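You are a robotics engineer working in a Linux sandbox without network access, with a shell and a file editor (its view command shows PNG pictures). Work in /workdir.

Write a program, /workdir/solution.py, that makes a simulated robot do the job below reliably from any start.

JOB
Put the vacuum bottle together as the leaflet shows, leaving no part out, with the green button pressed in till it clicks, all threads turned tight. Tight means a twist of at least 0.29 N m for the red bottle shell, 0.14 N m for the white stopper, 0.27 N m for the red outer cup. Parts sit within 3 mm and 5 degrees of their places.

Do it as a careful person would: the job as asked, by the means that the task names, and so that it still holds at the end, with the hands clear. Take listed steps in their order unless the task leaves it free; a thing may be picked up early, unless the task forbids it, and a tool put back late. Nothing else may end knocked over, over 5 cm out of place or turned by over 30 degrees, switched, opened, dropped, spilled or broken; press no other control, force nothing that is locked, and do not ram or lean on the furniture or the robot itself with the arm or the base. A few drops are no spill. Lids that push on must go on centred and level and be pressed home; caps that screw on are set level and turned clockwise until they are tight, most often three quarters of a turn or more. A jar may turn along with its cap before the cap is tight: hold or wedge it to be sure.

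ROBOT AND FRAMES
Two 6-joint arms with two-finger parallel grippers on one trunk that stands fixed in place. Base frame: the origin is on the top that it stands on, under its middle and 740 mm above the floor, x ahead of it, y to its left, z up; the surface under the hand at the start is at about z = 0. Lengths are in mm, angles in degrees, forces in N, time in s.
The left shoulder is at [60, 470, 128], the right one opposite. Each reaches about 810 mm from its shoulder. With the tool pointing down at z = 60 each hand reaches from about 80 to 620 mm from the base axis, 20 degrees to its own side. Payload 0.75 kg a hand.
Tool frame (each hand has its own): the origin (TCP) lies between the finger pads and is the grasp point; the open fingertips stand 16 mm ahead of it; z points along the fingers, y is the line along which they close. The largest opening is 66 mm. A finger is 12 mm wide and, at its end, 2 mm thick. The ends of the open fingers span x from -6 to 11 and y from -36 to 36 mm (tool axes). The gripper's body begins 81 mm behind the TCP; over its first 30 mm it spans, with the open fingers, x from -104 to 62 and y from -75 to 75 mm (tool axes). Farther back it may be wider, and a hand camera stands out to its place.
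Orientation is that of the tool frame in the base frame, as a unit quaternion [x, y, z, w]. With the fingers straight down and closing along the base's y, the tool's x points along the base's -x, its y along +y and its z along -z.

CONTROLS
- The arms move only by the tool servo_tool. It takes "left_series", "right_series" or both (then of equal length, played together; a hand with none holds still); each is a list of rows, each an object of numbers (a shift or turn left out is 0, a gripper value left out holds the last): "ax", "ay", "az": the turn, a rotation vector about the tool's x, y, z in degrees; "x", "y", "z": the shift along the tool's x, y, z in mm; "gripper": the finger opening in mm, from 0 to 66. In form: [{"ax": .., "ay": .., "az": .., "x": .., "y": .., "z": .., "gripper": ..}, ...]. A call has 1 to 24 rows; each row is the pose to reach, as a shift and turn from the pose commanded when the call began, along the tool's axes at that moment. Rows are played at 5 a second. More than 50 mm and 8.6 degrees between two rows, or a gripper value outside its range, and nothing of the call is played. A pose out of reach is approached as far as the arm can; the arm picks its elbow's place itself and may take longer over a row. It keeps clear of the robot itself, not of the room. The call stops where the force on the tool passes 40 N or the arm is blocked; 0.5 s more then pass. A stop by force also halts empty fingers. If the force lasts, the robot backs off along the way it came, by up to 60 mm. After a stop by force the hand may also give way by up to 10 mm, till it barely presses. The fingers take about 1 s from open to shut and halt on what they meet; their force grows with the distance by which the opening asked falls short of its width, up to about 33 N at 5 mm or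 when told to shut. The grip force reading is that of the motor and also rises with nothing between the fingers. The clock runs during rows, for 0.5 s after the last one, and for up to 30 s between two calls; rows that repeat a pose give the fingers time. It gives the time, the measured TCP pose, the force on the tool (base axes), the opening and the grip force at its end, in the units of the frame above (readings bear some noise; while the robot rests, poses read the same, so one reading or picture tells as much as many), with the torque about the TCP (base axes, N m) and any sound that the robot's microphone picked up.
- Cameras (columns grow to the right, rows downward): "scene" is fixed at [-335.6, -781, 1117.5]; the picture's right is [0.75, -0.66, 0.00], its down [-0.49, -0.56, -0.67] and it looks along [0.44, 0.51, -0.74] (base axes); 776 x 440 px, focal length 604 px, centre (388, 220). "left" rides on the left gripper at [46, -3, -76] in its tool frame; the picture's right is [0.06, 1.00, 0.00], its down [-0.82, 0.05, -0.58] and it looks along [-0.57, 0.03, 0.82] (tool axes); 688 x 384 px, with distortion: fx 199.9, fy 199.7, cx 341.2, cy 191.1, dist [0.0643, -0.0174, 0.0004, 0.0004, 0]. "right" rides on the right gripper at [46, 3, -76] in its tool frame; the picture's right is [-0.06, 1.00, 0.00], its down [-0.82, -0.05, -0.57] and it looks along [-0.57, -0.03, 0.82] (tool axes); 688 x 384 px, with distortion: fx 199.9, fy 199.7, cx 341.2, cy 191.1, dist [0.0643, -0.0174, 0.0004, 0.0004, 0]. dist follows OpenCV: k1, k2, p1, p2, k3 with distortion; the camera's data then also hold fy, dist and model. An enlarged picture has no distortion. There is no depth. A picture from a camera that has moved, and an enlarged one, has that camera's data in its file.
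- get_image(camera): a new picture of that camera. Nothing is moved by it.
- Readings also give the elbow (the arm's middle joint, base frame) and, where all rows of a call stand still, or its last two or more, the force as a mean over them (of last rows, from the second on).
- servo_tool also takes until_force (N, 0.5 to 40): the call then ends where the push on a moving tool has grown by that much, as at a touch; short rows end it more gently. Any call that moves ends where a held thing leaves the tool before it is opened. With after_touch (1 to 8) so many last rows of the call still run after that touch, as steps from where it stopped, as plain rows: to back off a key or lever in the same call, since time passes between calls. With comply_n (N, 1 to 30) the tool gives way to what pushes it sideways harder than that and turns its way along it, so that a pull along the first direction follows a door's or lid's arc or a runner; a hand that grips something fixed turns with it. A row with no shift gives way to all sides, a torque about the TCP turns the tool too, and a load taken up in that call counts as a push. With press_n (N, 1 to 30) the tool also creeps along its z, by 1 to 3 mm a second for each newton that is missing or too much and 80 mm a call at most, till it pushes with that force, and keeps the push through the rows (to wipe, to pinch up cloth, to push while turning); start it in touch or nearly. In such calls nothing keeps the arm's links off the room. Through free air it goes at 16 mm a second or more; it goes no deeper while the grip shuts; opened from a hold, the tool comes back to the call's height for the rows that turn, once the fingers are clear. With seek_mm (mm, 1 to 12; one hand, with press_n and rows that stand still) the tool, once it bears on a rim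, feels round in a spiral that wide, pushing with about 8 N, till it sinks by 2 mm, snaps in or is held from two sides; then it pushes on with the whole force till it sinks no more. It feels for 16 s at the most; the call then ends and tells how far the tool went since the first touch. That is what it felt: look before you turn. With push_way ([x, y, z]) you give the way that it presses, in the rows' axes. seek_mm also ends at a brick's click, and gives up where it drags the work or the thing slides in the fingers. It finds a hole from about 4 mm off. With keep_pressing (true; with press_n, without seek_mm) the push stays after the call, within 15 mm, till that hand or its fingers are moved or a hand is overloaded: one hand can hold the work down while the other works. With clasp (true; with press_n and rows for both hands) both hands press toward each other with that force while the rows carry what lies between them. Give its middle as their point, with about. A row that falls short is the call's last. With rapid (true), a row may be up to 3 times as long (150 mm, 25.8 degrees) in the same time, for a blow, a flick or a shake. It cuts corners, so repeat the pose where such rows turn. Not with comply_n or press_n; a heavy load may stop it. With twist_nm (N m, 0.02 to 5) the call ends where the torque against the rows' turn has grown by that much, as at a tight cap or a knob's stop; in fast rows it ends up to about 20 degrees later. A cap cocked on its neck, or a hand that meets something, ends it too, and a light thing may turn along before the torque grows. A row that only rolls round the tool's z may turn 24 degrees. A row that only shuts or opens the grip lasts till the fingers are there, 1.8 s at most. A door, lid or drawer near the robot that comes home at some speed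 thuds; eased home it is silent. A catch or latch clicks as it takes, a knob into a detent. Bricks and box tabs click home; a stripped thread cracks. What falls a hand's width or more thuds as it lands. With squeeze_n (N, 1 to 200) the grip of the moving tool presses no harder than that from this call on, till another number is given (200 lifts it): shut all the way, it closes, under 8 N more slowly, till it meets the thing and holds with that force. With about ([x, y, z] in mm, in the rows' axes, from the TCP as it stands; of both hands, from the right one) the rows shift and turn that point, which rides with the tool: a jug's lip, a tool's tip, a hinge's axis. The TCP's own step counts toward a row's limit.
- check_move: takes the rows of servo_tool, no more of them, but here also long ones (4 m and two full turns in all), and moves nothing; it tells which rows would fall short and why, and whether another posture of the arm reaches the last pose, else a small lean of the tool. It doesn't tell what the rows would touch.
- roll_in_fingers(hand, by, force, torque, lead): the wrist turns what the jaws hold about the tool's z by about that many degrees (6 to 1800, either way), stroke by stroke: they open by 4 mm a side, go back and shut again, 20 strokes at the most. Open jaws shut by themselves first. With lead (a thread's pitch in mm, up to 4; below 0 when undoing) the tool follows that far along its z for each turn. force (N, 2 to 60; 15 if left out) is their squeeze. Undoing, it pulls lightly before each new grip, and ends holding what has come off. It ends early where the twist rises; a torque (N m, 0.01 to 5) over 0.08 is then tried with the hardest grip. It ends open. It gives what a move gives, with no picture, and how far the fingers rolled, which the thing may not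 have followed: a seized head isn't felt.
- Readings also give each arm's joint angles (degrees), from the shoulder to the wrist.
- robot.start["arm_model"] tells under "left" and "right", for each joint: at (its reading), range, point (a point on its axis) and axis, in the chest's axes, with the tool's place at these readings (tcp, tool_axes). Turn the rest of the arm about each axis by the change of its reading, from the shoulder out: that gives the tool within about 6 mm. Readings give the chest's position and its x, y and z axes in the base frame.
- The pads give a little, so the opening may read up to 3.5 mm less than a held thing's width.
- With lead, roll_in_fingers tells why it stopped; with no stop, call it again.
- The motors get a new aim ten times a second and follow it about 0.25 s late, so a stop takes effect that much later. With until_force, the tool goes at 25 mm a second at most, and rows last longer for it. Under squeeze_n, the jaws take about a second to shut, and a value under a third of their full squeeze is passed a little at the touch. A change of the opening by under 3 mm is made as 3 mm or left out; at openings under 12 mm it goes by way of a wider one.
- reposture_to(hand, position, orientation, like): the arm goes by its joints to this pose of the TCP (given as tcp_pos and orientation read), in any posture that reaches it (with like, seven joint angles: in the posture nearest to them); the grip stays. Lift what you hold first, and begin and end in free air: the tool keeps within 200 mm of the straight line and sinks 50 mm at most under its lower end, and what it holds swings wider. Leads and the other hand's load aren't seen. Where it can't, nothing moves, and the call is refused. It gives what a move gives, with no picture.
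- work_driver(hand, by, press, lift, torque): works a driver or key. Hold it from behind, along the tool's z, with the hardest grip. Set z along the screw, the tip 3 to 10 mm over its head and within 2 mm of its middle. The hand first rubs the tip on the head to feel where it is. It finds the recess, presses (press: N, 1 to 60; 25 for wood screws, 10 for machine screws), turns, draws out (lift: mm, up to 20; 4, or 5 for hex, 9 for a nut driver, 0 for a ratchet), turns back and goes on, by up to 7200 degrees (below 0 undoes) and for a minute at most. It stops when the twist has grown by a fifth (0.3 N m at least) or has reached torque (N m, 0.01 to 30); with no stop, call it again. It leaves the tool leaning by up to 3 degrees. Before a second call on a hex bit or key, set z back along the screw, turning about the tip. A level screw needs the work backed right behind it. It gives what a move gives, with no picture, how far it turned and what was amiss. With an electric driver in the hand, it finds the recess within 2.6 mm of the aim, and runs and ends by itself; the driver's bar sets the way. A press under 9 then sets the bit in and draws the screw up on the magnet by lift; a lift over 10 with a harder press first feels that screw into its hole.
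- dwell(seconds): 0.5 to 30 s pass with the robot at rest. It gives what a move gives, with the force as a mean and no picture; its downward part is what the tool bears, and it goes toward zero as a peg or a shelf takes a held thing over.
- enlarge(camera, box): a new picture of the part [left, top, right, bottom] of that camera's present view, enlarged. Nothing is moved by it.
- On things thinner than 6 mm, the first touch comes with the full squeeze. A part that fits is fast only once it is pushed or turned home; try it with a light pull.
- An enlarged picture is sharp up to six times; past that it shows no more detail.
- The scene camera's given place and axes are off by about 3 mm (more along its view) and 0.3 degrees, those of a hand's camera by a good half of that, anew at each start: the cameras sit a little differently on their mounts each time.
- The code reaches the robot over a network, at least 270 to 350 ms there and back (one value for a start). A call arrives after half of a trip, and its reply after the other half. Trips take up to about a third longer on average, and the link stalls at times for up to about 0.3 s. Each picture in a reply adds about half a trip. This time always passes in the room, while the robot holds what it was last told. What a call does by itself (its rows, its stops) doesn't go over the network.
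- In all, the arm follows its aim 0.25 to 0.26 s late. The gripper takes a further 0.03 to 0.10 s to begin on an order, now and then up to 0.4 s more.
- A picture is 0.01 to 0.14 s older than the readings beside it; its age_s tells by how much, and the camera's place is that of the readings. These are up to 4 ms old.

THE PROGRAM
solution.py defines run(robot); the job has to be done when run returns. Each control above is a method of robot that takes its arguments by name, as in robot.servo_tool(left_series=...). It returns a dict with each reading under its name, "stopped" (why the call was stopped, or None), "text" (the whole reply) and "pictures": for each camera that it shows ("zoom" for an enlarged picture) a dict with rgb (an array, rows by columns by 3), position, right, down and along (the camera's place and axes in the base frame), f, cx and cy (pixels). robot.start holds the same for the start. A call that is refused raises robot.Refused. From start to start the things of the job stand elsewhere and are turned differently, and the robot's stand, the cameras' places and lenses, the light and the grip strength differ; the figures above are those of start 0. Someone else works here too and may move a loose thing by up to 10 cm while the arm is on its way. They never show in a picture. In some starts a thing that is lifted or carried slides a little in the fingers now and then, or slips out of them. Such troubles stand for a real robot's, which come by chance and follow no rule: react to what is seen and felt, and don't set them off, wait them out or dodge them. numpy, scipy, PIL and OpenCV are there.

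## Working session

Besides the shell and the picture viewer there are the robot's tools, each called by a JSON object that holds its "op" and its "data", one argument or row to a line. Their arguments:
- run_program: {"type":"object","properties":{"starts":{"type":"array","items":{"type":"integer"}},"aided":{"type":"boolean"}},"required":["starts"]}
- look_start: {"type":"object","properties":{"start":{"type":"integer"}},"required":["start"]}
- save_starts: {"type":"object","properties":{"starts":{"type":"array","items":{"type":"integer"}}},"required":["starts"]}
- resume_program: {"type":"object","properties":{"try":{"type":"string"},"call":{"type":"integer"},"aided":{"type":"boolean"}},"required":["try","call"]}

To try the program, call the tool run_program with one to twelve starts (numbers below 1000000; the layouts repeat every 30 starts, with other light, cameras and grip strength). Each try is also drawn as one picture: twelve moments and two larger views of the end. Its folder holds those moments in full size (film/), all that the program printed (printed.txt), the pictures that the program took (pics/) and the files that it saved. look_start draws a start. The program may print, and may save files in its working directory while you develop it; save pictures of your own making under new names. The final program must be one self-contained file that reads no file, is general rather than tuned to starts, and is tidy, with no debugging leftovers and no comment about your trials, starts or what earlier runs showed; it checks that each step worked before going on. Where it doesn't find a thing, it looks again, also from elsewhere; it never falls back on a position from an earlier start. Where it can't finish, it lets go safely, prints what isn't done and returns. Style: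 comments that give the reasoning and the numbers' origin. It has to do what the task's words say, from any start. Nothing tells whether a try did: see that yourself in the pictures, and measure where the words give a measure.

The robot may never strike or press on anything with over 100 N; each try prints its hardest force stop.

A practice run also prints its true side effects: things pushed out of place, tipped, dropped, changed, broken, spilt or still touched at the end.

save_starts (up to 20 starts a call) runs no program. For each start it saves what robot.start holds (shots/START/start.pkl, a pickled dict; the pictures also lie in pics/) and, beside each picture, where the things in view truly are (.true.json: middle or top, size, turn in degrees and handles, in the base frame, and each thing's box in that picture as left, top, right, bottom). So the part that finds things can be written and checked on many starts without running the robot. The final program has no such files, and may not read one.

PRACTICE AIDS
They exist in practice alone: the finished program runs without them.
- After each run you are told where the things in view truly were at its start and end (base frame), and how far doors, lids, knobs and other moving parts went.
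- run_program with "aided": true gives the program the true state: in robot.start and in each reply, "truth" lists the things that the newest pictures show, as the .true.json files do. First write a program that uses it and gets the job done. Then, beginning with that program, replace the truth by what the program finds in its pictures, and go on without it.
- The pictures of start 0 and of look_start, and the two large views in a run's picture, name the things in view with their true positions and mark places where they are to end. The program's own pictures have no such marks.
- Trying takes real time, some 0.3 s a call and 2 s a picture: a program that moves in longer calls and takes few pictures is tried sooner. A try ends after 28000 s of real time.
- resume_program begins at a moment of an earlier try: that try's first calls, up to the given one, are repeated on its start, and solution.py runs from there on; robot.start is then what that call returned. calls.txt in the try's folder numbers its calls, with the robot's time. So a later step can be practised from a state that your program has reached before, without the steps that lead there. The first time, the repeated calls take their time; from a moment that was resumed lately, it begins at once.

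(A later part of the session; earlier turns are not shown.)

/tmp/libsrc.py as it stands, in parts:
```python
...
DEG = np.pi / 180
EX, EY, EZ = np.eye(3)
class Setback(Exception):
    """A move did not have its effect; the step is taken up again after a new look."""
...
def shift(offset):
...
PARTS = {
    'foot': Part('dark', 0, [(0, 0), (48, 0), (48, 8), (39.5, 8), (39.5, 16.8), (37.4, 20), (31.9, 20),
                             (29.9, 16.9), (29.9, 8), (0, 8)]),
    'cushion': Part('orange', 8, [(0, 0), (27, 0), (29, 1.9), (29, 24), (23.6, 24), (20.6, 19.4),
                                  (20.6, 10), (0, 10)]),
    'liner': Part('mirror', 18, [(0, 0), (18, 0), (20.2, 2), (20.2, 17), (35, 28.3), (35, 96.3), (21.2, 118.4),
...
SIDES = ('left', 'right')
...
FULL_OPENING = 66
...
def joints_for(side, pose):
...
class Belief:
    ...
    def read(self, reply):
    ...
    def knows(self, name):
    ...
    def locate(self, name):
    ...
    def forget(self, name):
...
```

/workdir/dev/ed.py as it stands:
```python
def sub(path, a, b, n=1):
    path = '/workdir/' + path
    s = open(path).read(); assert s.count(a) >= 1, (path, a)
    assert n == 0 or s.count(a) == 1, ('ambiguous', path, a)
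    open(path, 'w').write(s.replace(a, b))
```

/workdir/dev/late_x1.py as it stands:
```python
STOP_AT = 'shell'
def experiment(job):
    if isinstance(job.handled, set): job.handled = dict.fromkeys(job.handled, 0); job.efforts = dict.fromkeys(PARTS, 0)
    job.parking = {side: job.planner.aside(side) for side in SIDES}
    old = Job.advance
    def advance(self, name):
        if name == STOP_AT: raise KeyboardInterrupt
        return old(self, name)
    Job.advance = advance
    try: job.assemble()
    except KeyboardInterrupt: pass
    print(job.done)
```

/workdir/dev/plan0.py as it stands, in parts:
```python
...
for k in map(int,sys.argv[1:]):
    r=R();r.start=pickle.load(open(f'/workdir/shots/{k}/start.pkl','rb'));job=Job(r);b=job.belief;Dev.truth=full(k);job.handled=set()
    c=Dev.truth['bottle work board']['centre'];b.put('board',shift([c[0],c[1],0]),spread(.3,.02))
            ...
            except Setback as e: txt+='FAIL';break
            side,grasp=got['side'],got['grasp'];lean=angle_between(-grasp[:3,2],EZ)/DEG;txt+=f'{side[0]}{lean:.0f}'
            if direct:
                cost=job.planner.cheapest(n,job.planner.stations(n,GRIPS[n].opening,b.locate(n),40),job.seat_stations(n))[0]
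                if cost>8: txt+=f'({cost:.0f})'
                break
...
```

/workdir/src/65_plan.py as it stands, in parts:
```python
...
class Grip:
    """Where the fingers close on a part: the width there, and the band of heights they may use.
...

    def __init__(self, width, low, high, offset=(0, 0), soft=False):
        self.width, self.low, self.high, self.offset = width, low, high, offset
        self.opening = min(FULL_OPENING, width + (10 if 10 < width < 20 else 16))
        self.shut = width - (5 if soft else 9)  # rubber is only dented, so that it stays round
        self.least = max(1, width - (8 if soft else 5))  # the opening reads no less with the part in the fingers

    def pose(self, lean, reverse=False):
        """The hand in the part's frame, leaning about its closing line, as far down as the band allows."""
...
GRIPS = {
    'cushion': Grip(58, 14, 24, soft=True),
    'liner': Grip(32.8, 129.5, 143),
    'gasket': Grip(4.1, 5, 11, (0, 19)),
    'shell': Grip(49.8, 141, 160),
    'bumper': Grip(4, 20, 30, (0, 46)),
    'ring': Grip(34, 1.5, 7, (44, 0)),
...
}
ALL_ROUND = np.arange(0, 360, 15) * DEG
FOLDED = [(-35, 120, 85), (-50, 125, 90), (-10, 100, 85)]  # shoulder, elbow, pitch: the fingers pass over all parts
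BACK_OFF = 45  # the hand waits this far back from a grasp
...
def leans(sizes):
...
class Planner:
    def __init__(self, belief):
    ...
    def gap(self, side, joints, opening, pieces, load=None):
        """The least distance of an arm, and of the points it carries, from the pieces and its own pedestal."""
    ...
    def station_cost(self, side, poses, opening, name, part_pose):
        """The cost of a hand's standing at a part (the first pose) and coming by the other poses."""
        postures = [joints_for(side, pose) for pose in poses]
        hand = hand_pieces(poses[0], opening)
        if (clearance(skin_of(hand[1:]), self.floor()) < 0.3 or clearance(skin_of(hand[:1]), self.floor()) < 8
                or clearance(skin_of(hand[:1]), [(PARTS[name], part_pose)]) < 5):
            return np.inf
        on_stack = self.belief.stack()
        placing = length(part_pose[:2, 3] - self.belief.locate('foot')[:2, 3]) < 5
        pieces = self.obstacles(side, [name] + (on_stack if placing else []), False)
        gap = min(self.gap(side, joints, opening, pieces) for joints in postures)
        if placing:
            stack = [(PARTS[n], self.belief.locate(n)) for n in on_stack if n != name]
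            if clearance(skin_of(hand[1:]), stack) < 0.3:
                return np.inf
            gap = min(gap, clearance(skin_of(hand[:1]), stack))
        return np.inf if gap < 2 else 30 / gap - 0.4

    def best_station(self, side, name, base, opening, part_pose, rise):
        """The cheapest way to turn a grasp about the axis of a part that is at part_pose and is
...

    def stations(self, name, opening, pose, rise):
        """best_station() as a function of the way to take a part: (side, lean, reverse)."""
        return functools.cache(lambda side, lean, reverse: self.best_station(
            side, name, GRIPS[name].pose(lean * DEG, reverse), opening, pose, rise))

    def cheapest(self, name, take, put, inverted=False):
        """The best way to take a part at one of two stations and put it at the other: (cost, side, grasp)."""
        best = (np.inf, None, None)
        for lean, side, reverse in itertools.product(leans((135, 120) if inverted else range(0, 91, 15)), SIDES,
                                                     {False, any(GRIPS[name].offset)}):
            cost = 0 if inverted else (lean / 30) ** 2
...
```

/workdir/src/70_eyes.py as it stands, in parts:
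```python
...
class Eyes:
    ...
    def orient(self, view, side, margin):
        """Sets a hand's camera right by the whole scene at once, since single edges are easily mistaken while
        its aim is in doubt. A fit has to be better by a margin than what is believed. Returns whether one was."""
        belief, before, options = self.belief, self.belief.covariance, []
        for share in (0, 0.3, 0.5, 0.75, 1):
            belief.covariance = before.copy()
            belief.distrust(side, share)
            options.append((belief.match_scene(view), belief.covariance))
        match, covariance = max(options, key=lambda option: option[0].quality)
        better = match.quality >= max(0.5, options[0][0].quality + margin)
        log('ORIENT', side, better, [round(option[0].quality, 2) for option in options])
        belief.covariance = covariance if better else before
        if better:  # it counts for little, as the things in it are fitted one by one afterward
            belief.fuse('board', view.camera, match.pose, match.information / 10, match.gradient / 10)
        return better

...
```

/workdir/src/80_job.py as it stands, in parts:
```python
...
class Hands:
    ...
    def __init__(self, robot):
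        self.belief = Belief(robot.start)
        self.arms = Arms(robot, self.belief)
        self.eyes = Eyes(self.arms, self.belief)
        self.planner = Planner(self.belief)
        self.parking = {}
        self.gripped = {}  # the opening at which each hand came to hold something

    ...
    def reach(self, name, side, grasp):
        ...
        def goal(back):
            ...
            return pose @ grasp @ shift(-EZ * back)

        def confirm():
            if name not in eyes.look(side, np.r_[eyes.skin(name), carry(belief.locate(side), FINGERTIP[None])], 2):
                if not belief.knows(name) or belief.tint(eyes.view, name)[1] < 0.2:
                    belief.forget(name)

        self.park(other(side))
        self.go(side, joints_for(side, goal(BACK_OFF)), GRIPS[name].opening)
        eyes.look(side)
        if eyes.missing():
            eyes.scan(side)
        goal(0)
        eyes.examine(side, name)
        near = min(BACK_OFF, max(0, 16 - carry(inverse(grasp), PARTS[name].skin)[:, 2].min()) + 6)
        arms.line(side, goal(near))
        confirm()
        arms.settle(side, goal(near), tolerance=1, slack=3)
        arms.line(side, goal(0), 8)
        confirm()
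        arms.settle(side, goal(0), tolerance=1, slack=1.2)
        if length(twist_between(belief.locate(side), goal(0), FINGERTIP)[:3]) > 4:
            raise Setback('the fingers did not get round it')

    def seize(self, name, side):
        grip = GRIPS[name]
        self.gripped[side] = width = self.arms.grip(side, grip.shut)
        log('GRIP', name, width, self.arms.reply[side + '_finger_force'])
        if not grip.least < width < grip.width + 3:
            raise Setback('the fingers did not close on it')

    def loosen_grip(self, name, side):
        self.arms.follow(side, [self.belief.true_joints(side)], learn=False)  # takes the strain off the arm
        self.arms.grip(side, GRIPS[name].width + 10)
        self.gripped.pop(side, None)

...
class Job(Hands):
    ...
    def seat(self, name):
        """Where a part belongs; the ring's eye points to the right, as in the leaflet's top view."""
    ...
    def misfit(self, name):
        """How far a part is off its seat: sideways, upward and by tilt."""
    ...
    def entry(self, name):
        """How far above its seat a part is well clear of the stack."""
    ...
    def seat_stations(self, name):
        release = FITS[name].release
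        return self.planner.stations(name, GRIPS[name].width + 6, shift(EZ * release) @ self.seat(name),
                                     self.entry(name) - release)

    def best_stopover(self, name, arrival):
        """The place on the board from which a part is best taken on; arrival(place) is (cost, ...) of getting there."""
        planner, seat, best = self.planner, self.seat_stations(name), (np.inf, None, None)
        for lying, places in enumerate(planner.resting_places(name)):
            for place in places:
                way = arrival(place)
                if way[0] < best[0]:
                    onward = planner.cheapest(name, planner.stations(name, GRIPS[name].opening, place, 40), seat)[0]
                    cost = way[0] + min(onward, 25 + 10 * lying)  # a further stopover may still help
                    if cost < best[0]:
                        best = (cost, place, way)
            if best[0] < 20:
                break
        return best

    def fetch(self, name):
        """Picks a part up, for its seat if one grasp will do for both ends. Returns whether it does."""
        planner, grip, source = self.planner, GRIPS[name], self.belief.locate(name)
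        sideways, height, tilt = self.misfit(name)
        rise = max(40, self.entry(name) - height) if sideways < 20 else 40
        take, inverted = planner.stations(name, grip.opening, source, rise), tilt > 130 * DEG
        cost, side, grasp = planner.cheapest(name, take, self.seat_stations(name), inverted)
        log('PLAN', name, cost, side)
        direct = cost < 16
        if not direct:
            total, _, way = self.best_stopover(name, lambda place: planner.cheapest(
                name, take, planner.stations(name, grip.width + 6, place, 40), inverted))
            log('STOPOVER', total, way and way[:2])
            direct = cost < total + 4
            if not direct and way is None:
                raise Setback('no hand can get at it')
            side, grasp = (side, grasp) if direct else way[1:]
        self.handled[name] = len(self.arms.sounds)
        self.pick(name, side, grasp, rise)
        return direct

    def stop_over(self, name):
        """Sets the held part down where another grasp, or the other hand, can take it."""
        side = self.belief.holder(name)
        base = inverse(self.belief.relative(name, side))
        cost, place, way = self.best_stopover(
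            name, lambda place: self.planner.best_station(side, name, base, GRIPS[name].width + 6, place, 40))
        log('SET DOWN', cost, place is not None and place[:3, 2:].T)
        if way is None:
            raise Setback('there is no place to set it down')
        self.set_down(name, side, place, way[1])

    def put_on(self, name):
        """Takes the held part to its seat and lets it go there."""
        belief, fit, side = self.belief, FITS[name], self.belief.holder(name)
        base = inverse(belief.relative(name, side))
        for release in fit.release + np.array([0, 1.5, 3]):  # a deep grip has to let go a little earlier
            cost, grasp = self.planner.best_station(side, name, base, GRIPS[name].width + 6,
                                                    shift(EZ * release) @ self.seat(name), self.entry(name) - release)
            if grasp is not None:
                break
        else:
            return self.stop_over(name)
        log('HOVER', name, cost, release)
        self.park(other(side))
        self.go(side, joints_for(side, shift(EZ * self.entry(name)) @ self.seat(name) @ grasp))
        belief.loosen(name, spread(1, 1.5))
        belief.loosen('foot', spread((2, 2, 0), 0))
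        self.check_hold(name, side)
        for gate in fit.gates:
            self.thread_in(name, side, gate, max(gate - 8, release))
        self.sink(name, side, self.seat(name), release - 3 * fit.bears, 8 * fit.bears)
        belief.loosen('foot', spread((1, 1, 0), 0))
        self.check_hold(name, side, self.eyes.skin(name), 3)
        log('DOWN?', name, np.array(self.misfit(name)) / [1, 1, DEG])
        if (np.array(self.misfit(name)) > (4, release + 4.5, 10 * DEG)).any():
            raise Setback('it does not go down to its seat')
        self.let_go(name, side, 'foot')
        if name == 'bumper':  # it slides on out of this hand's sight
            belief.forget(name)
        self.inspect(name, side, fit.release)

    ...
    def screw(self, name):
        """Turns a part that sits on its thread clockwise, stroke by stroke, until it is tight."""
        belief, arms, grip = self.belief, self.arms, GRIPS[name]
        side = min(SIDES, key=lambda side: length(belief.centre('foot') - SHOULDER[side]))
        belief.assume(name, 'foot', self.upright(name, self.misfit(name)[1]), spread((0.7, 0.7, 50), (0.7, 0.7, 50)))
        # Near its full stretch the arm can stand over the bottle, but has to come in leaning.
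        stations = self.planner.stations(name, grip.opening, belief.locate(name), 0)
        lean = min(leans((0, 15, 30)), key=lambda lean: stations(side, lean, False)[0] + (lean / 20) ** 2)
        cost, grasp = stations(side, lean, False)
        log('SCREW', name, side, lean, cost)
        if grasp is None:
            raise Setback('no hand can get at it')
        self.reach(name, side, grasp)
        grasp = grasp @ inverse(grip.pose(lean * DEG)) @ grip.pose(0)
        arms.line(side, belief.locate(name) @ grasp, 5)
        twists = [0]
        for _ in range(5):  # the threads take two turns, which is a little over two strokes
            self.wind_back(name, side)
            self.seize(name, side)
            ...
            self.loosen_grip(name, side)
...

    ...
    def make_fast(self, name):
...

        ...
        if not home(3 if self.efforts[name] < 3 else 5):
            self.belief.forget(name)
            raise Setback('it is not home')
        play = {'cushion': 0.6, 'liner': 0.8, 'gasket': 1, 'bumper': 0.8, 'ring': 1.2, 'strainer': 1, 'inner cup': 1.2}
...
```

```bash
cd /workdir && python3 - <<'EOF'
import sys,re; sys.path.insert(0,'dev')
from ed import sub
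P='src/65_plan.py';J='src/80_job.py'
sub(P,'''    def __init__(self, width, low, high, offset=(0, 0), soft=False):
        self.width, self.low, self.high, self.offset = width, low, high, offset
        self.opening = min(FULL_OPENING, width + (10 if 10 < width < 20 else 16))
        self.shut = width - (5 if soft else 9)  # rubber is only dented, so that it stays round
        self.least = max(1, width - (8 if soft else 5))  # the opening reads no less with the part in the fingers
''','''    def __init__(self, width, low, high, offset=(0, 0), dent=0, most_lean=90):
        self.width, self.low, self.high, self.offset, self.most_lean = width, low, high, offset, most_lean
        self.opening = min(FULL_OPENING, width + (10 if 10 < width < 20 else 16))
        self.shut = width - (dent or 9)  # rubber is only dented, all else gets the full squeeze
        self.least = max(1, width - 5 - 0.6 * dent)  # the opening reads no less with the part in the fingers
''')
sub(P,"Grip(58, 14, 24, soft=True)","Grip(58, 14, 24, dent=5)")
sub(P,"Grip(4.1, 5, 11, (0, 19))","Grip(4.1, 5, 11, (0, 19), most_lean=30)")
sub(P,"Grip(4, 20, 30, (0, 46))","Grip(4, 20, 30, (0, 46), most_lean=60)")
sub(P,'''ALL_ROUND =''','''# The gasket only stays round if it is taken by its wall; where it does not lie flat, it is first taken across.
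ACROSS_GASKET = Grip(42, 3, 11, dent=8)
ALL_ROUND =''')
sub(P,'''    def stations(self, name, opening, pose, rise):
        """best_station() as a function of the way to take a part: (side, lean, reverse)."""
        return functools.cache(lambda side, lean, reverse: self.best_station(
            side, name, GRIPS[name].pose(lean * DEG, reverse), opening, pose, rise))

    def cheapest(self, name, take, put, inverted=False):
        """The best way to take a part at one of two stations and put it at the other: (cost, side, grasp)."""
        best = (np.inf, None, None)
        for lean, side, reverse in itertools.product(leans((135, 120) if inverted else range(0, 91, 15)), SIDES,
                                                     {False, any(GRIPS[name].offset)}):''','''    def stations(self, name, grip, pose, rise, letting_go=False):
        """best_station() as a function of the way to take a part: (side, lean, reverse)."""
        opening = grip.width + 6 if letting_go else grip.opening
        return functools.cache(lambda side, lean, reverse: self.best_station(
            side, name, grip.pose(lean * DEG, reverse), opening, pose, rise))

    @staticmethod
    def cheapest(grip, take, put, inverted=False):
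        """The best way to take a part at one of two stations and put it at the other: (cost, side, grasp)."""
        best = (np.inf, None, None)
        sizes = (135, 120) if inverted else range(0, grip.most_lean + 1, 15)
        for lean, side, reverse in itertools.product(leans(sizes), SIDES, {False, any(grip.offset)}):''')
sub(P,'''        return np.inf if gap < 2 else 30 / gap - 0.4
''','''        # A part that lies on its side rolls off the table at the lightest touch.
        rolling = [(PARTS[n], self.belief.locate(n)) for n in PARTS
                   if n != name and self.belief.knows(n) and abs(self.belief.locate(n)[2, 2]) < 0.5]
        spare = min(self.gap(side, joints, opening, rolling) for joints in postures) if rolling else 70
        return np.inf if gap < 2 else 30 / gap + 150 / spare - 2.5
''')
s=open(J).read()
sub(J,"        self.gripped = {}  #","        self.grips = dict(GRIPS)  # the grip in use for each part\n        self.gripped = {}  #")
sub(J,"goal(BACK_OFF)), GRIPS[name].opening)","goal(BACK_OFF)), self.grips[name].opening)")
sub(J,"        grip = GRIPS[name]\n        self.gripped[side]","        grip = self.grips[name]\n        self.gripped[side]")
sub(J,"self.arms.grip(side, GRIPS[name].width + 10)","self.arms.grip(side, self.grips[name].width + 10)")
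sub(J,'''        return self.planner.stations(name, GRIPS[name].width + 6, shift(EZ * release) @ self.seat(name),
                                     self.entry(name) - release)''','''        return self.planner.stations(name, GRIPS[name], shift(EZ * release) @ self.seat(name),
                                     self.entry(name) - release, letting_go=True)''')
sub(J,"planner.cheapest(name, planner.stations(name, GRIPS[name].opening, place, 40), seat)[0]","planner.cheapest(GRIPS[name], planner.stations(name, GRIPS[name], place, 40), seat)[0]")
sub(J,'''        planner, grip, source = self.planner, GRIPS[name], self.belief.locate(name)
        sideways, height, tilt = self.misfit(name)
        rise = max(40, self.entry(name) - height) if sideways < 20 else 40
        take, inverted = planner.stations(name, grip.opening, source, rise), tilt > 130 * DEG
        cost, side, grasp = planner.cheapest(name, take, self.seat_stations(name), inverted)
''','''        planner, (sideways, height, tilt) = self.planner, self.misfit(name)
        grip = self.grips[name] = ACROSS_GASKET if name == 'gasket' and tilt > 18 * DEG else GRIPS[name]
        rise = max(40, self.entry(name) - height) if sideways < 20 else 40
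        take, inverted = planner.stations(name, grip, self.belief.locate(name), rise), tilt > 130 * DEG
        cost, side, grasp = np.inf, None, None
        if grip is GRIPS[name]:
            cost, side, grasp = planner.cheapest(grip, take, self.seat_stations(name), inverted)
''')
sub(J,'''planner.cheapest(
                name, take, planner.stations(name, grip.width + 6, place, 40), inverted))''','''planner.cheapest(
                grip, take, planner.stations(name, grip, place, 40, letting_go=True), inverted))''')
sub(J,"side, name, base, GRIPS[name].width + 6, place, 40))","side, name, base, self.grips[name].width + 6, place, 40))")
sub(J,'''            if grasp is not None:
                break
        else:
            return self.stop_over(name)''','''            if grasp is not None and self.grips[name] is GRIPS[name]:
                break
        else:
            return self.stop_over(name)''')
sub(J,"self.planner.stations(name, grip.opening, belief.locate(name), 0)","self.planner.stations(name, grip, belief.locate(name), 0)")
sub('dev/plan0.py',"job.handled=set()","pass")
sub('dev/plan0.py',"job.planner.cheapest(n,job.planner.stations(n,GRIPS[n].opening,b.locate(n),40)","job.planner.cheapest(GRIPS[n],job.planner.stations(n,GRIPS[n],b.locate(n),40)")
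sub('dev/plan0.py',"txt+=f'{side[0]}{lean:.0f}'","""txt+=f'{side[0]}{lean:.0f}'
            if n in('cushion','liner','gasket') and b.knows('shell'):
                g=job.planner.gap(side,joints_for(side,b.locate(n)@grasp),GRIPS[n].opening,[(PARTS['shell'],b.locate('shell'))])
                if g<40: txt+=f'[{g:.0f}]'""")
EOF
(python3 dev/plan0.py $(seq 0 2 29) > /tmp/p0.txt 2>&1 &  python3 dev/plan0.py $(seq 1 2 29) > /tmp/p1.txt 2>&1; wait); sort -n /tmp/p0.txt /tmp/p1.txt
```

```text
0 y-40 cush:r15 line:r0 gask:r15[31] shel:l75(10) bump:r0 ring:l0>r15 stra:r15 stop:l30 butt:r15 inne:l30 oute:r15 16s
1 y10 cush:r0 line:r15 gask:r15 shel:l30 bump:r15 ring:l15(8) stra:l30 stop:l15 butt:r15 inne:l15 oute:r30 6s
2 y-40 cush:r0 line:r0 gask:r0 shel:l45 bump:r0 ring:l15>r15 stra:l30 stop:l30 butt:r15 inne:r15 oute:r15 14s
3 y10 cush:l0 line:r15 gask:r15[40] shel:l60 bump:r15 ring:l15 stra:l15 stop:l15 butt:r15 inne:r30 oute:r30 7s
4 y60 cush:l0 line:l0 gask:r30 shel:l30 bump:r30 ring:l15 stra:l15 stop:l0 butt:r30 inne:r30 oute:r30 6s
5 y110 cush:l0 line:l30 gask:r30 shel:l90(11) bump:r30 ring:l0 stra:l15 stop:l15 butt:r45 inne:l15 oute:r45 8s
6 y10 cush:r0 line:r15 gask:? shel:l45 bump:r15 ring:l15 stra:l30 stop:l15 butt:r15 inne:l15 oute:r30 6s
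7 y60 cush:l0 line:r30 gask:r30 shel:l60 bump:r30 ring:l15 stra:l15 stop:l0 butt:r30 inne:l15 oute:r30 7s
8 y-40 cush:l15 line:r0 gask:r0 shel:l45 bump:r0 ring:l15>r15 stra:r30 stop:l30 butt:r15 inne:r15 oute:r30 14s
9 y-40 cush:r0 line:r0 gask:r0 shel:r60 bump:r0 ring:l0>r15 stra:r30 stop:l30 butt:r15 inne:r15 oute:r15 17s
10 y-40 cush:r0 line:r15 gask:r15[33] shel:r45(8) bump:r0 ring:l0>r15 stra:l30 stop:l30 butt:r75(12) inne:l30 oute:r15 16s
11 y60 cush:l15 line:r30 gask:r30 shel:l90(13) bump:r30 ring:l15 stra:r30 stop:l0 butt:r30 inne:l15 oute:r30 7s
12 y60 cush:l0 line:r30 gask:l30 shel:l75(9) bump:r30 ring:l15 stra:r30 stop:l0 butt:r30 inne:l15 oute:r30 8s
13 y10 cush:r15 line:r15 gask:r15 shel:l30 bump:r15 ring:l15 stra:r15 stop:l15 butt:r15 inne:l15 oute:r30 6s
14 y-40 cush:r0 line:r0 gask:r0 shel:l45 bump:r0 ring:l0>r15 stra:r15 stop:l30 butt:r15 inne:l30 oute:r15 15s
15 y10 cush:r15 line:r15 gask:r15 shel:l90(13) bump:r15 ring:l15 stra:l30 stop:l15 butt:r15 inne:l15 oute:r30 8s
16 y10 cush:l15 line:r15 gask:r15 shel:l45 bump:r15 ring:l15 stra:l30 stop:l15 butt:r15 inne:l15 oute:r30 6s
17 y-40 cush:r15 line:r0 gask:? shel:r30 bump:r0 ring:l0>r15 stra:r15 stop:l30 butt:r15 inne:r15 oute:r15 15s
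18 y10 cush:r15 line:r15 gask:r15[38] shel:r75(15) bump:r15 ring:l15 stra:r30 stop:l15 butt:r15 inne:l15 oute:r30 10s
19 y-40 cush:r0 line:r0 gask:r0 shel:l90(12) bump:r0 ring:l0>r15 stra:r15 stop:l30 butt:r15 inne:l30 oute:r30 12s
20 y60 cush:l0 line:r30 gask:l30 shel:l30 bump:r30 ring:l15 stra:l15 stop:l0 butt:r30 inne:l15 oute:r30 8s
21 y-40 cush:r0 line:r0 gask:? shel:l60 bump:r0 ring:l0>r15 stra:l30 stop:l30 butt:r15 inne:r15 oute:r15 15s
22 y-40 cush:r30 line:r0 gask:r0 shel:r75(11) bump:r0 ring:l0>r15 stra:r15 stop:l30 butt:r135>Lr45 inne:r15 oute:r15 20s
23 y-40 cush:r15 line:r0 gask:r15[38] shel:l90(15) bump:r0 ring:l0>r15 stra:r15 stop:l30 butt:r15 inne:l30 oute:r15 15s
24 y10 cush:l15 line:r15 gask:r15 shel:l45 bump:r15 ring:l15 stra:r15 stop:l15 butt:r15 inne:l15 oute:r30 9s
25 y-40 cush:l15 line:r0 gask:r0 shel:l45 bump:r0 ring:l0>r15 stra:r15 stop:l30 butt:r15 inne:l30 oute:r15 13s
26 y-40 cush:r15 line:r0 gask:r0 shel:l90(11) bump:r0 ring:l0>r15 stra:r15 stop:l30 butt:r15 inne:r15 oute:r15 13s
27 y60 cush:l0 line:r30 gask:r30 shel:l90(14) bump:r30 ring:l15 stra:l15 stop:l15 butt:r30 inne:l15 oute:r30 7s
28 y60 cush:l15 line:r30 gask:l30 shel:l60 bump:r30 ring:l15 stra:l15 stop:l0 butt:r30 inne:l15 oute:r30 8s
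29 y10 cush:l15 line:r15 gask:r15 shel:l90(11) bump:r15 ring:l15 stra:r15 stop:l15 butt:r15 inne:r30 oute:r30 7s
```

```bash
cd /workdir && python3 - <<'EOF'
import sys,re; sys.path.insert(0,'dev')
from ed import sub
J='src/80_job.py'
sub(J,'''            raise Setback('the fingers did not get round it')''','''            belief.forget(name)
            raise Setback('the fingers did not get round it')''')
sub(J,'''            raise Setback('the fingers did not close on it')''','''            self.belief.forget(name)
            raise Setback('the fingers did not close on it')''')
sub('src/70_eyes.py',"[round(option[0].quality, 2) for option in options]","np.array([option[0].quality for option in options])")
EOF
python3 dev/build.py /tmp/late_resume.py dev/late_x1.py
```

```text
2444 lines
```

{"op": "resume_program", "data": {
  "try": "030_start84",
  "call": 165,
  "aided": true
}}

```text
start 84: the program ran to its end; ended at 284 s after 0 calls; force stops 0; side effects: none; picture: runs/034_start84/film.png
truly, at the start (base frame, mm): orange cushion middle [197.0, 159.0, 20.0], turned -96.0 degrees; bottle liner middle [383.0, -101.0, 81.0], turned 32.0 degrees; white gasket middle [225.0, -378.0, 14.0], turned -87.0 degrees; grey bumper ring middle [345.0, -239.0, 23.0], turned -88.0 degrees; yellow carrying ring middle [511.0, 282.0, 12.0], turned -177.0 degrees; tea strainer middle [471.0, -181.0, 30.0], turned 94.0 degrees; cream inner cup middle [429.0, 29.0, 30.0], turned -114.0 degrees; red bottle shell middle [363.0, 139.0, 51.0], turned 178.0 degrees; white stopper middle [57.0, 274.0, 15.0], turned -108.0 degrees; green pouring button middle [288.0, -438.0, 15.0], turned -176.0 degrees; red outer cup middle [394.0, -395.0, 41.0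], turned -63.0 degrees; bottle foot middle [308.0, 10.0, 18.0], turned -90.0 degrees; bottle work board middle [363.0, 10.0, 10.0], turned -90.0 degrees; leaflet middle [659.0, 1.0, 133.0], turned -89.0 degrees; yellow teacloth middle [307.0, -554.0, 26.0], its own corners [[310.0, -523.0, 1.0], [400.0, -596.0, 1.0], [336.0, -497.0, 1.0], [192.0, -566.0, 1.0]], 17% lying open
truly, at the end (base frame, mm): orange cushion middle [307.0, 11.0, 28.0], turned -159.0 degrees; bottle liner middle [308.0, 11.0, 98.0], turned 42.0 degrees; white gasket middle [309.0, 15.0, 169.0], turned 27.0 degrees; grey bumper ring middle [345.0, -239.0, 23.0], turned -88.0 degrees; yellow carrying ring middle [511.0, 282.0, 12.0], turned -177.0 degrees; tea strainer middle [471.0, -181.0, 30.0], turned 94.0 degrees; cream inner cup middle [429.0, 29.0, 30.0], turned -114.0 degrees; red bottle shell middle [363.0, 139.0, 51.0], turned 178.0 degrees; white stopper middle [57.0, 274.0, 15.0], turned -108.0 degrees; red outer cup middle [394.0, -395.0, 41.0], turned -63.0 degrees; yellow teacloth middle [307.0, -554.0, 26.0], its own corners [[310.0, -523.0, 1.0], [400.0, -596.0, 1.0], [336.0, -497.0, 1.0], [192.0, -566.0, 1.0]], 17% lying open
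^^^^^^^^^^^^^^^^^^^^^^^^^^^^^^^^^^^^^^^^^^^^^^^^^^^^^^^^^^^^^^^^^^^^^^^^^^^^^^^^^^^^^^^^^^^^^^^^^^^
_pickle.PicklingError: Can't pickle <class '<run_path>.Grip'>: import of module '<run_path>' failed
```

```bash
cd /workdir && dev/S 34 | tail -50;  python3 dev/tr.py 34_84 gasket
```

```text
[165 0s] Traceback (most recent call last):
 File "solution.py", line 2420, in run
 try: experiment(resumed(robot)) if 'RESUME' in globals() else _run(robot)
 ~~~~~~~~~~^^^^^^^^^^^^^^^^
 File "solution.py", line 2441, in experiment
 try: job.assemble()
 ~~~~~~~~~~~~^^
 File "solution.py", line 2289, in assemble
 log('STEP', name, tries[name], checkpoint(self, name.split()[0] + str(tries[name])))
 ~~~~~~~~~~^^^^^^^^^^^^^^^^^^^^^^^^^^^^^^^^^^^^^^^^^^
 File "solution.py", line 2399, in checkpoint
 pickle.dump(dict(state=state_of(job.belief), mounts=job.belief.mounts, aim=a.aim, bias=a.bias, adrift=a.adrift, calls=Dev.calls, truth=Dev.truth,
 ~~~~~~~~~~~^^^^^^^^^^^^^^^^^^^^^^^^^^^^^^^^^^^^^^^^^^^^^^^^^^^^^^^^^^^^^^^^^^^^^^^^^^^^^^^^^^^^^^^^^^^^^^^^^^^^^^^^^^^^^^^^^^^^^^^^^^^^^^^^^^^^^^
 lenses={c: (v.focal, v.centre, v.size) for c, v in job.eyes.lenses.items()}, gains={c: v.gain for c, v in job.eyes.lenses.items()},
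 ^^^^^^^^^^^^^^^^^^^^^^^^^^^^^^^^^^^^^^^^^^^^^^^^^^^^^^^^^^^^^^^^^^^^^^^^^^^^^^^^^^^^^^^^^^^^^^^^^^^^^^^^^^^^^^^^^^^^^^^^^^^^^^^^^^^
 job={k: v for k, v in vars(job).items() if k not in ('belief', 'arms', 'eyes', 'planner')}), open(f'ck_{tag}.pkl', 'wb'))
 ^^^^^^^^^^^^^^^^^^^^^^^^^^^^^^^^^^^^^^^^^^^^^^^^^^^^^^^^^^^^^^^^^^^^^^^^^^^^^^^^^^^^^^^^^^^^^^^^^^^^^^^^^^^^^^^^^^^^^^^^^
_pickle.PicklingError: Can't pickle <class '<run_path>.Grip'>: import of module '<run_path>' failed

[165 0s] END cpu 0.16
```

```bash
cd /workdir && sed -i "s/('belief', 'arms', 'eyes', 'planner')/('belief', 'arms', 'eyes', 'planner', 'grips')/" dev/hooks.py && python3 dev/build.py /tmp/late_resume.py dev/late_x1.py
```

```text
2444 lines
```

{"op": "resume_program", "data": {
  "try": "030_start84",
  "call": 165,
  "aided": true
}}

```text
start 84: the program ran to its end; ended at 736 s after 241 calls; force stops 0; side effects: none; picture: runs/035_start84/film.png
truly, at the start (base frame, mm): orange cushion middle [197.0, 159.0, 20.0], turned -96.0 degrees; bottle liner middle [383.0, -101.0, 81.0], turned 32.0 degrees; white gasket middle [225.0, -378.0, 14.0], turned -87.0 degrees; grey bumper ring middle [345.0, -239.0, 23.0], turned -88.0 degrees; yellow carrying ring middle [511.0, 282.0, 12.0], turned -177.0 degrees; tea strainer middle [471.0, -181.0, 30.0], turned 94.0 degrees; cream inner cup middle [429.0, 29.0, 30.0], turned -114.0 degrees; red bottle shell middle [363.0, 139.0, 51.0], turned 178.0 degrees; white stopper middle [57.0, 274.0, 15.0], turned -108.0 degrees; green pouring button middle [288.0, -438.0, 15.0], turned -176.0 degrees; red outer cup middle [394.0, -395.0, 41.0], turned -63.0 degrees; bottle foot middle [308.0, 10.0, 18.0], turned -90.0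 degrees; bottle work board middle [363.0, 10.0, 10.0], turned -90.0 degrees; leaflet middle [659.0, 1.0, 133.0], turned -89.0 degrees; yellow teacloth middle [307.0, -554.0, 26.0], its own corners [[310.0, -523.0, 1.0], [400.0, -596.0, 1.0], [336.0, -497.0, 1.0], [192.0, -566.0, 1.0]], 17% lying open
truly, at the end (base frame, mm): orange cushion middle [305.0, 11.0, 28.0], turned -158.0 degrees; bottle liner middle [219.0, -603.0, 73.0], turned -70.0 degrees; white gasket middle [220.0, -602.0, 130.0], turned -130.0 degrees; grey bumper ring middle [345.0, -239.0, 23.0], turned -88.0 degrees; yellow carrying ring middle [511.0, 282.0, 12.0], turned -177.0 degrees; tea strainer middle [471.0, -181.0, 30.0], turned 94.0 degrees; cream inner cup middle [429.0, 29.0, 30.0], turned -114.0 degrees; red bottle shell middle [363.0, 139.0, 51.0], turned 178.0 degrees; white stopper middle [57.0, 274.0, 15.0], turned -108.0 degrees; green pouring button middle [288.0, -438.0, 15.0], turned -176.0 degrees; red outer cup middle [394.0, -395.0, 41.0], turned -63.0 degrees; yellow teacloth middle [307.0, -552.0, 25.0], its own corners [[311.0, -523.0, 1.0], [400.0, -596.0, 1.0], [336.0, -497.0, 1.0], [191.0, -566.0, 1.0]], 16% lying open
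gasket: the hand was stopped
gasket: the hand was stopped
gasket: it is not home
gasket: it is not seen on the bottle
gasket: it was not found
gasket: it is no longer where it was
gasket: it is no longer where it was
gasket: it is no longer where it was
['foot', 'cushion', 'liner']
```

```bash
cd /workdir && dev/S 35 | tail -50 | cut -c1-150;  python3 dev/tr.py 35_84 gasket
```

```text
[332 586s] ON STACK? gasket 0
[332 586s] LOOKOUT right -15 ['gasket']
[334 596s] ORIENT right False [0.67 0.67 0.67 0.66 0.67]
[335 596s] ON STACK? gasket 0
[335 596s] LOOKOUT left -40 ['gasket']
[339 603s] ON STACK? gasket 0
[339 603s] LOOKOUT left -10 ['gasket']
[341 606s] ORIENT left False [0.69 0.69 0.69 0.69 0.68]
[342 606s] ORIENT left False [0.47 0.49 0.49 0.49 0.49]
[342 606s] ON STACK? gasket 0
[342 606s] LOOKOUT left -65 ['gasket']
[344 612s] ORIENT left False [0.75 0.76 0.76 0.76 0.76]
[347 612s] ORIENT left False [0.56 0.56 0.56 0.56 0.56]
[347 612s] GONE liner foot 0.70 -0.74
[347 612s] LOOKOUT left -35 ['foot', 'gasket']
[351 619s] LOOKOUT left -80 ['foot', 'gasket']
[357 624s] SETBACK gasket it was not found
[359 634s] STEP gasket 6 
[361 634s] FOUND foot scene camera 0.71 161.19
[363 634s] LOOKOUT right 30 ['gasket']
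[365 642s] ORIENT right False [0.73 0.73 0.73 0.73 0.73]
[366 642s] ORIENT right False [0.27 0.26 0.3 0.26 0.25]
[366 642s] ON STACK? gasket 0.66
[366 642s] ON SEAT? gasket 5.21 8.38 33.14
[370 649s] ON SEAT? gasket 5.26 8.35 33.14
[370 649s] PLAN gasket inf None
[370 649s] STOPOVER 4.00 ['3.370685128784653' 'left']
[372 662s] ORIENT left False [0.63 0.63 0.63 0.63 0.6 ]
[372 662s] GONE gasket foot 0.66 -0.43
[375 662s] SETBACK gasket it is no longer where it was
[378 674s] STEP gasket 7 
[380 674s] FOUND foot scene camera 0.72 160.09
[382 674s] ON SEAT? gasket 5.09 8.41 33.72
[385 674s] ON SEAT? gasket 5.08 8.42 33.74
[385 674s] PLAN gasket inf None
[385 674s] STOPOVER 4.01 ['3.38188369586623' 'left']
[387 694s] ORIENT left False [0.65 0.65 0.63 0.6 0.48]
[387 694s] GONE gasket foot 0.67 -0.31
[390 694s] SETBACK gasket it is no longer where it was
[393 705s] STEP gasket 8 
[395 705s] FOUND foot scene camera 0.74 162.69
[397 705s] ON SEAT? gasket 5.09 8.41 33.69
[400 705s] ON SEAT? gasket 5.08 8.41 33.73
[400 705s] PLAN gasket inf None
[400 705s] STOPOVER 4.01 ['3.3785166921132026' 'left']
[402 724s] ORIENT left False [0.66 0.63 0.64 0.65 0.6 ]
[403 724s] ORIENT left False [0.5 0.47 0.38 0.39 0.25]
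[403 724s] GONE gasket foot 0.66 -0.42
[403 724s] SETBACK gasket it is no longer where it was
[406 736s] END cpu 109.16
166 gasket[309,15,169]t33y27
183 gasket[314,13,168]t43y54
204 gasket[371,34,14]t180y-151
231 gasket[372,33,54]t178y-147
235 gasket[306,7,198]t179y-15
238 gasket[306,11,181]t179y-15
240 gasket[308,11,184]t179y-15
248 gasket[306,12,171]t180y-15
252 gasket[307,12,172]t179y-15
270 gasket[308,11,165]t166y-15
288 gasket[308,11,164]t166y-15
302 gasket[306,13,192]t171y-14
306 gasket[220,-602,130]t179y-130
```

```bash
cd /workdir && dev/L 35 0 312 | grep -v "ORIENT\|MISS\|HOLD.*True" | sed 's/  */ /g; s/lag \[[^]]*\]//' | cut -c1-170; python3 dev/notes.py 35;  python3 dev/tr.py 35_84 liner
```

```text
[165 0s] STEP gasket 1 
[166 0s] ON STACK? gasket 0.89
[169 0s] ON SEAT? gasket 0.61 17.48 34.88
[169 0s] PLAN gasket inf None
[169 0s] STOPOVER 1.60 ['0.9759462217416529' 'left']
[180 312s] GRIP gasket 39.70 32.50
[181 314s] . servo l 7 tcp [313.6 18.7 206.9]  F [0.5, 0.0, -2.0] M [-0.02, -0.08, 0.01] w 34.20 0.10 stopped in row 4 (left hand): the held thing left the tool; the comm
[181 314s] SETBACK gasket the hand was stopped
[183 315s] HOLD gasket False 34.20 [0.91 0.28]
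[187 326s] STEP gasket 2 
[188 326s] ON STACK? gasket 1.03
[191 326s] ON SEAT? gasket 5.08 18.34 43.03
[191 326s] PLAN gasket inf None
[191 326s] STOPOVER 3.45 ['3.048150691198008' 'left']
[201 353s] GRIP gasket 40.60 32.10
[202 355s] . servo l 7 tcp [321.2 13.9 205.2]  F [-1.8, 1.9, -1.1] M [-0.01, -0.04, -0.01] w 34.20 0.20 stopped in row 4 (left hand): the held thing left the tool; the co
[202 355s] SETBACK gasket the hand was stopped
[204 356s] HOLD gasket False 34.20 [0.94 0.04]
[208 367s] STEP gasket 3 
[209 367s] ON STACK? gasket 0
[210 367s] FOUND gasket scene camera 0.97 53.44
[213 367s] PLAN gasket 27.75 left
[213 367s] STOPOVER 28.63 ['27.998612516441604' 'left']
[229 408s] GRIP gasket 3.20 33.10
[231 411s] HOVER gasket 0.08 17.60
[235 424s] PECK gasket 21.60 [0. 0. 0.]
[241 432s] SINK gasket to 20.85 F 0 got [-0.09 0.37 21.47]
[242 434s] SINK gasket to 17.60 F 0 got [-0.16 0.25 19.07]
[243 435s] SINK gasket to 17.60 F 0 got [-0.16 0.25 19.07]
[244 437s] SINK gasket to 17.60 F 4 got [-0.76 1.97 16.39]
[245 438s] SINK gasket to 14.60 F 0 got [-0.65 1.73 16.3 ]
[246 440s] SINK gasket to 14.60 F 4 got [-0.38 0.92 16.41]
[247 442s] SINK gasket to 14.60 F 8 got [-1.46 1.51 15.78]
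[248 442s] DOWN? gasket [ 0.83 16.42 0.26]
[254 453s] ON SEAT? gasket 0.83 16.22 0.91
[254 453s] PRESS gasket 0.64 ('left',) (-15,)
[262 467s] PUSH 4 sunk 4.48 off [0.18 1.63] F [0.1, -1.1, 6.9] None
[263 469s] PUSH 4 sunk 5.52 off [0.79 0.47] F [0.7, -1.7, 14.1] None
[264 470s] PUSH 9 sunk 5.72 off [0.41 0.67] F [1.0, 1.0, 16.2] None
[265 472s] PUSH 14 sunk 5.92 off [0.49 0.71] F [-0.3, 1.0, 19.2] None
[266 473s] PUSH 19 sunk 7.06 off [0.4 1.39] F [0.1, -1.4, 23.6] None
[267 475s] PUSH 24 sunk 7.57 off [0.41 1.47] F [-0.2, 0.2, 32.5] None
[272 485s] ASIDE gasket 0.07 left
[275 490s] SEATED? gasket [ 0.34 8.84 13.85]
[275 490s] SETBACK gasket it is not home
[277 497s] STEP gasket 4 
[278 497s] ON STACK? gasket 1.24
[281 497s] LOOKOUT right 30 ['gasket']
[284 504s] ON STACK? gasket 1.05
[284 504s] ON SEAT? gasket 4.34 11.54 13.99
[284 504s] ON SEAT? gasket 4.34 11.54 13.99
[284 504s] PRESS gasket 0.64 ('right',) (-15,)
[291 519s] PUSH 4 sunk 2.78 off [ 1. -0.34] F [-0.2, -0.9, 6.7] None
[292 520s] PUSH 4 sunk 7.21 off [1.21 0.18] F [1.4, 0.6, 10.9] None
[293 522s] PUSH 4 sunk 8.91 off [ 1.24 -0.25] F [1.6, 1.1, 11.1] None
[294 523s] PUSH 4 sunk 8.92 off [ 1.35 -0.13] F [0.6, 1.8, 11.7] None
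[295 525s] PUSH 9 sunk 9.19 off [ 0.64 -1.02] F [0.2, 0.6, 14.6] None
[296 526s] PUSH 14 sunk 10.18 off [ 1.04 -1.59] F [0.3, -0.8, 18.2] None
[297 528s] PUSH 19 sunk 10.87 off [ 0.75 -1.96] F [-0.2, -1.5, 22.7] None
[298 529s] PUSH 24 sunk 13.38 off [-2.7 0.38] F [1.4, 3.0, 30.1] None
[299 531s] PUSH 24 sunk 13.51 off [-2.46 0.95] F [2.1, 4.1, 34.2] None
[302 534s] GONE gasket gasket 0.62 -0.45
[304 544s] ASIDE gasket 0.07 left
[307 548s] GONE liner foot 0.65 -0.68
[307 548s] SETBACK gasket it is not seen on the bottle
[309 556s] STEP gasket 5 
[311 556s] FOUND foot scene camera 0.71 160.32
84 181 serv [-45.  16.  86. -49.  64.  80.] row 4 (left hand): the held thing left the tool
84 202 serv [-55.  36.  42. -13. 102. -72.] heard: thud | row 4 (left hand): the held thing left the tool
84 304 serv [-54. -36. 120.   0.  83.   2.] heard: thud
166 liner[308,11,98]t0y42
204 liner[307,11,98]t0y43
248 liner[307,12,98]t0y42
252 liner[308,12,98]t0y42
270 liner[308,10,98]t0y44
302 liner[298,16,135]t10y45
306 liner[219,-603,73]t0y-70
```

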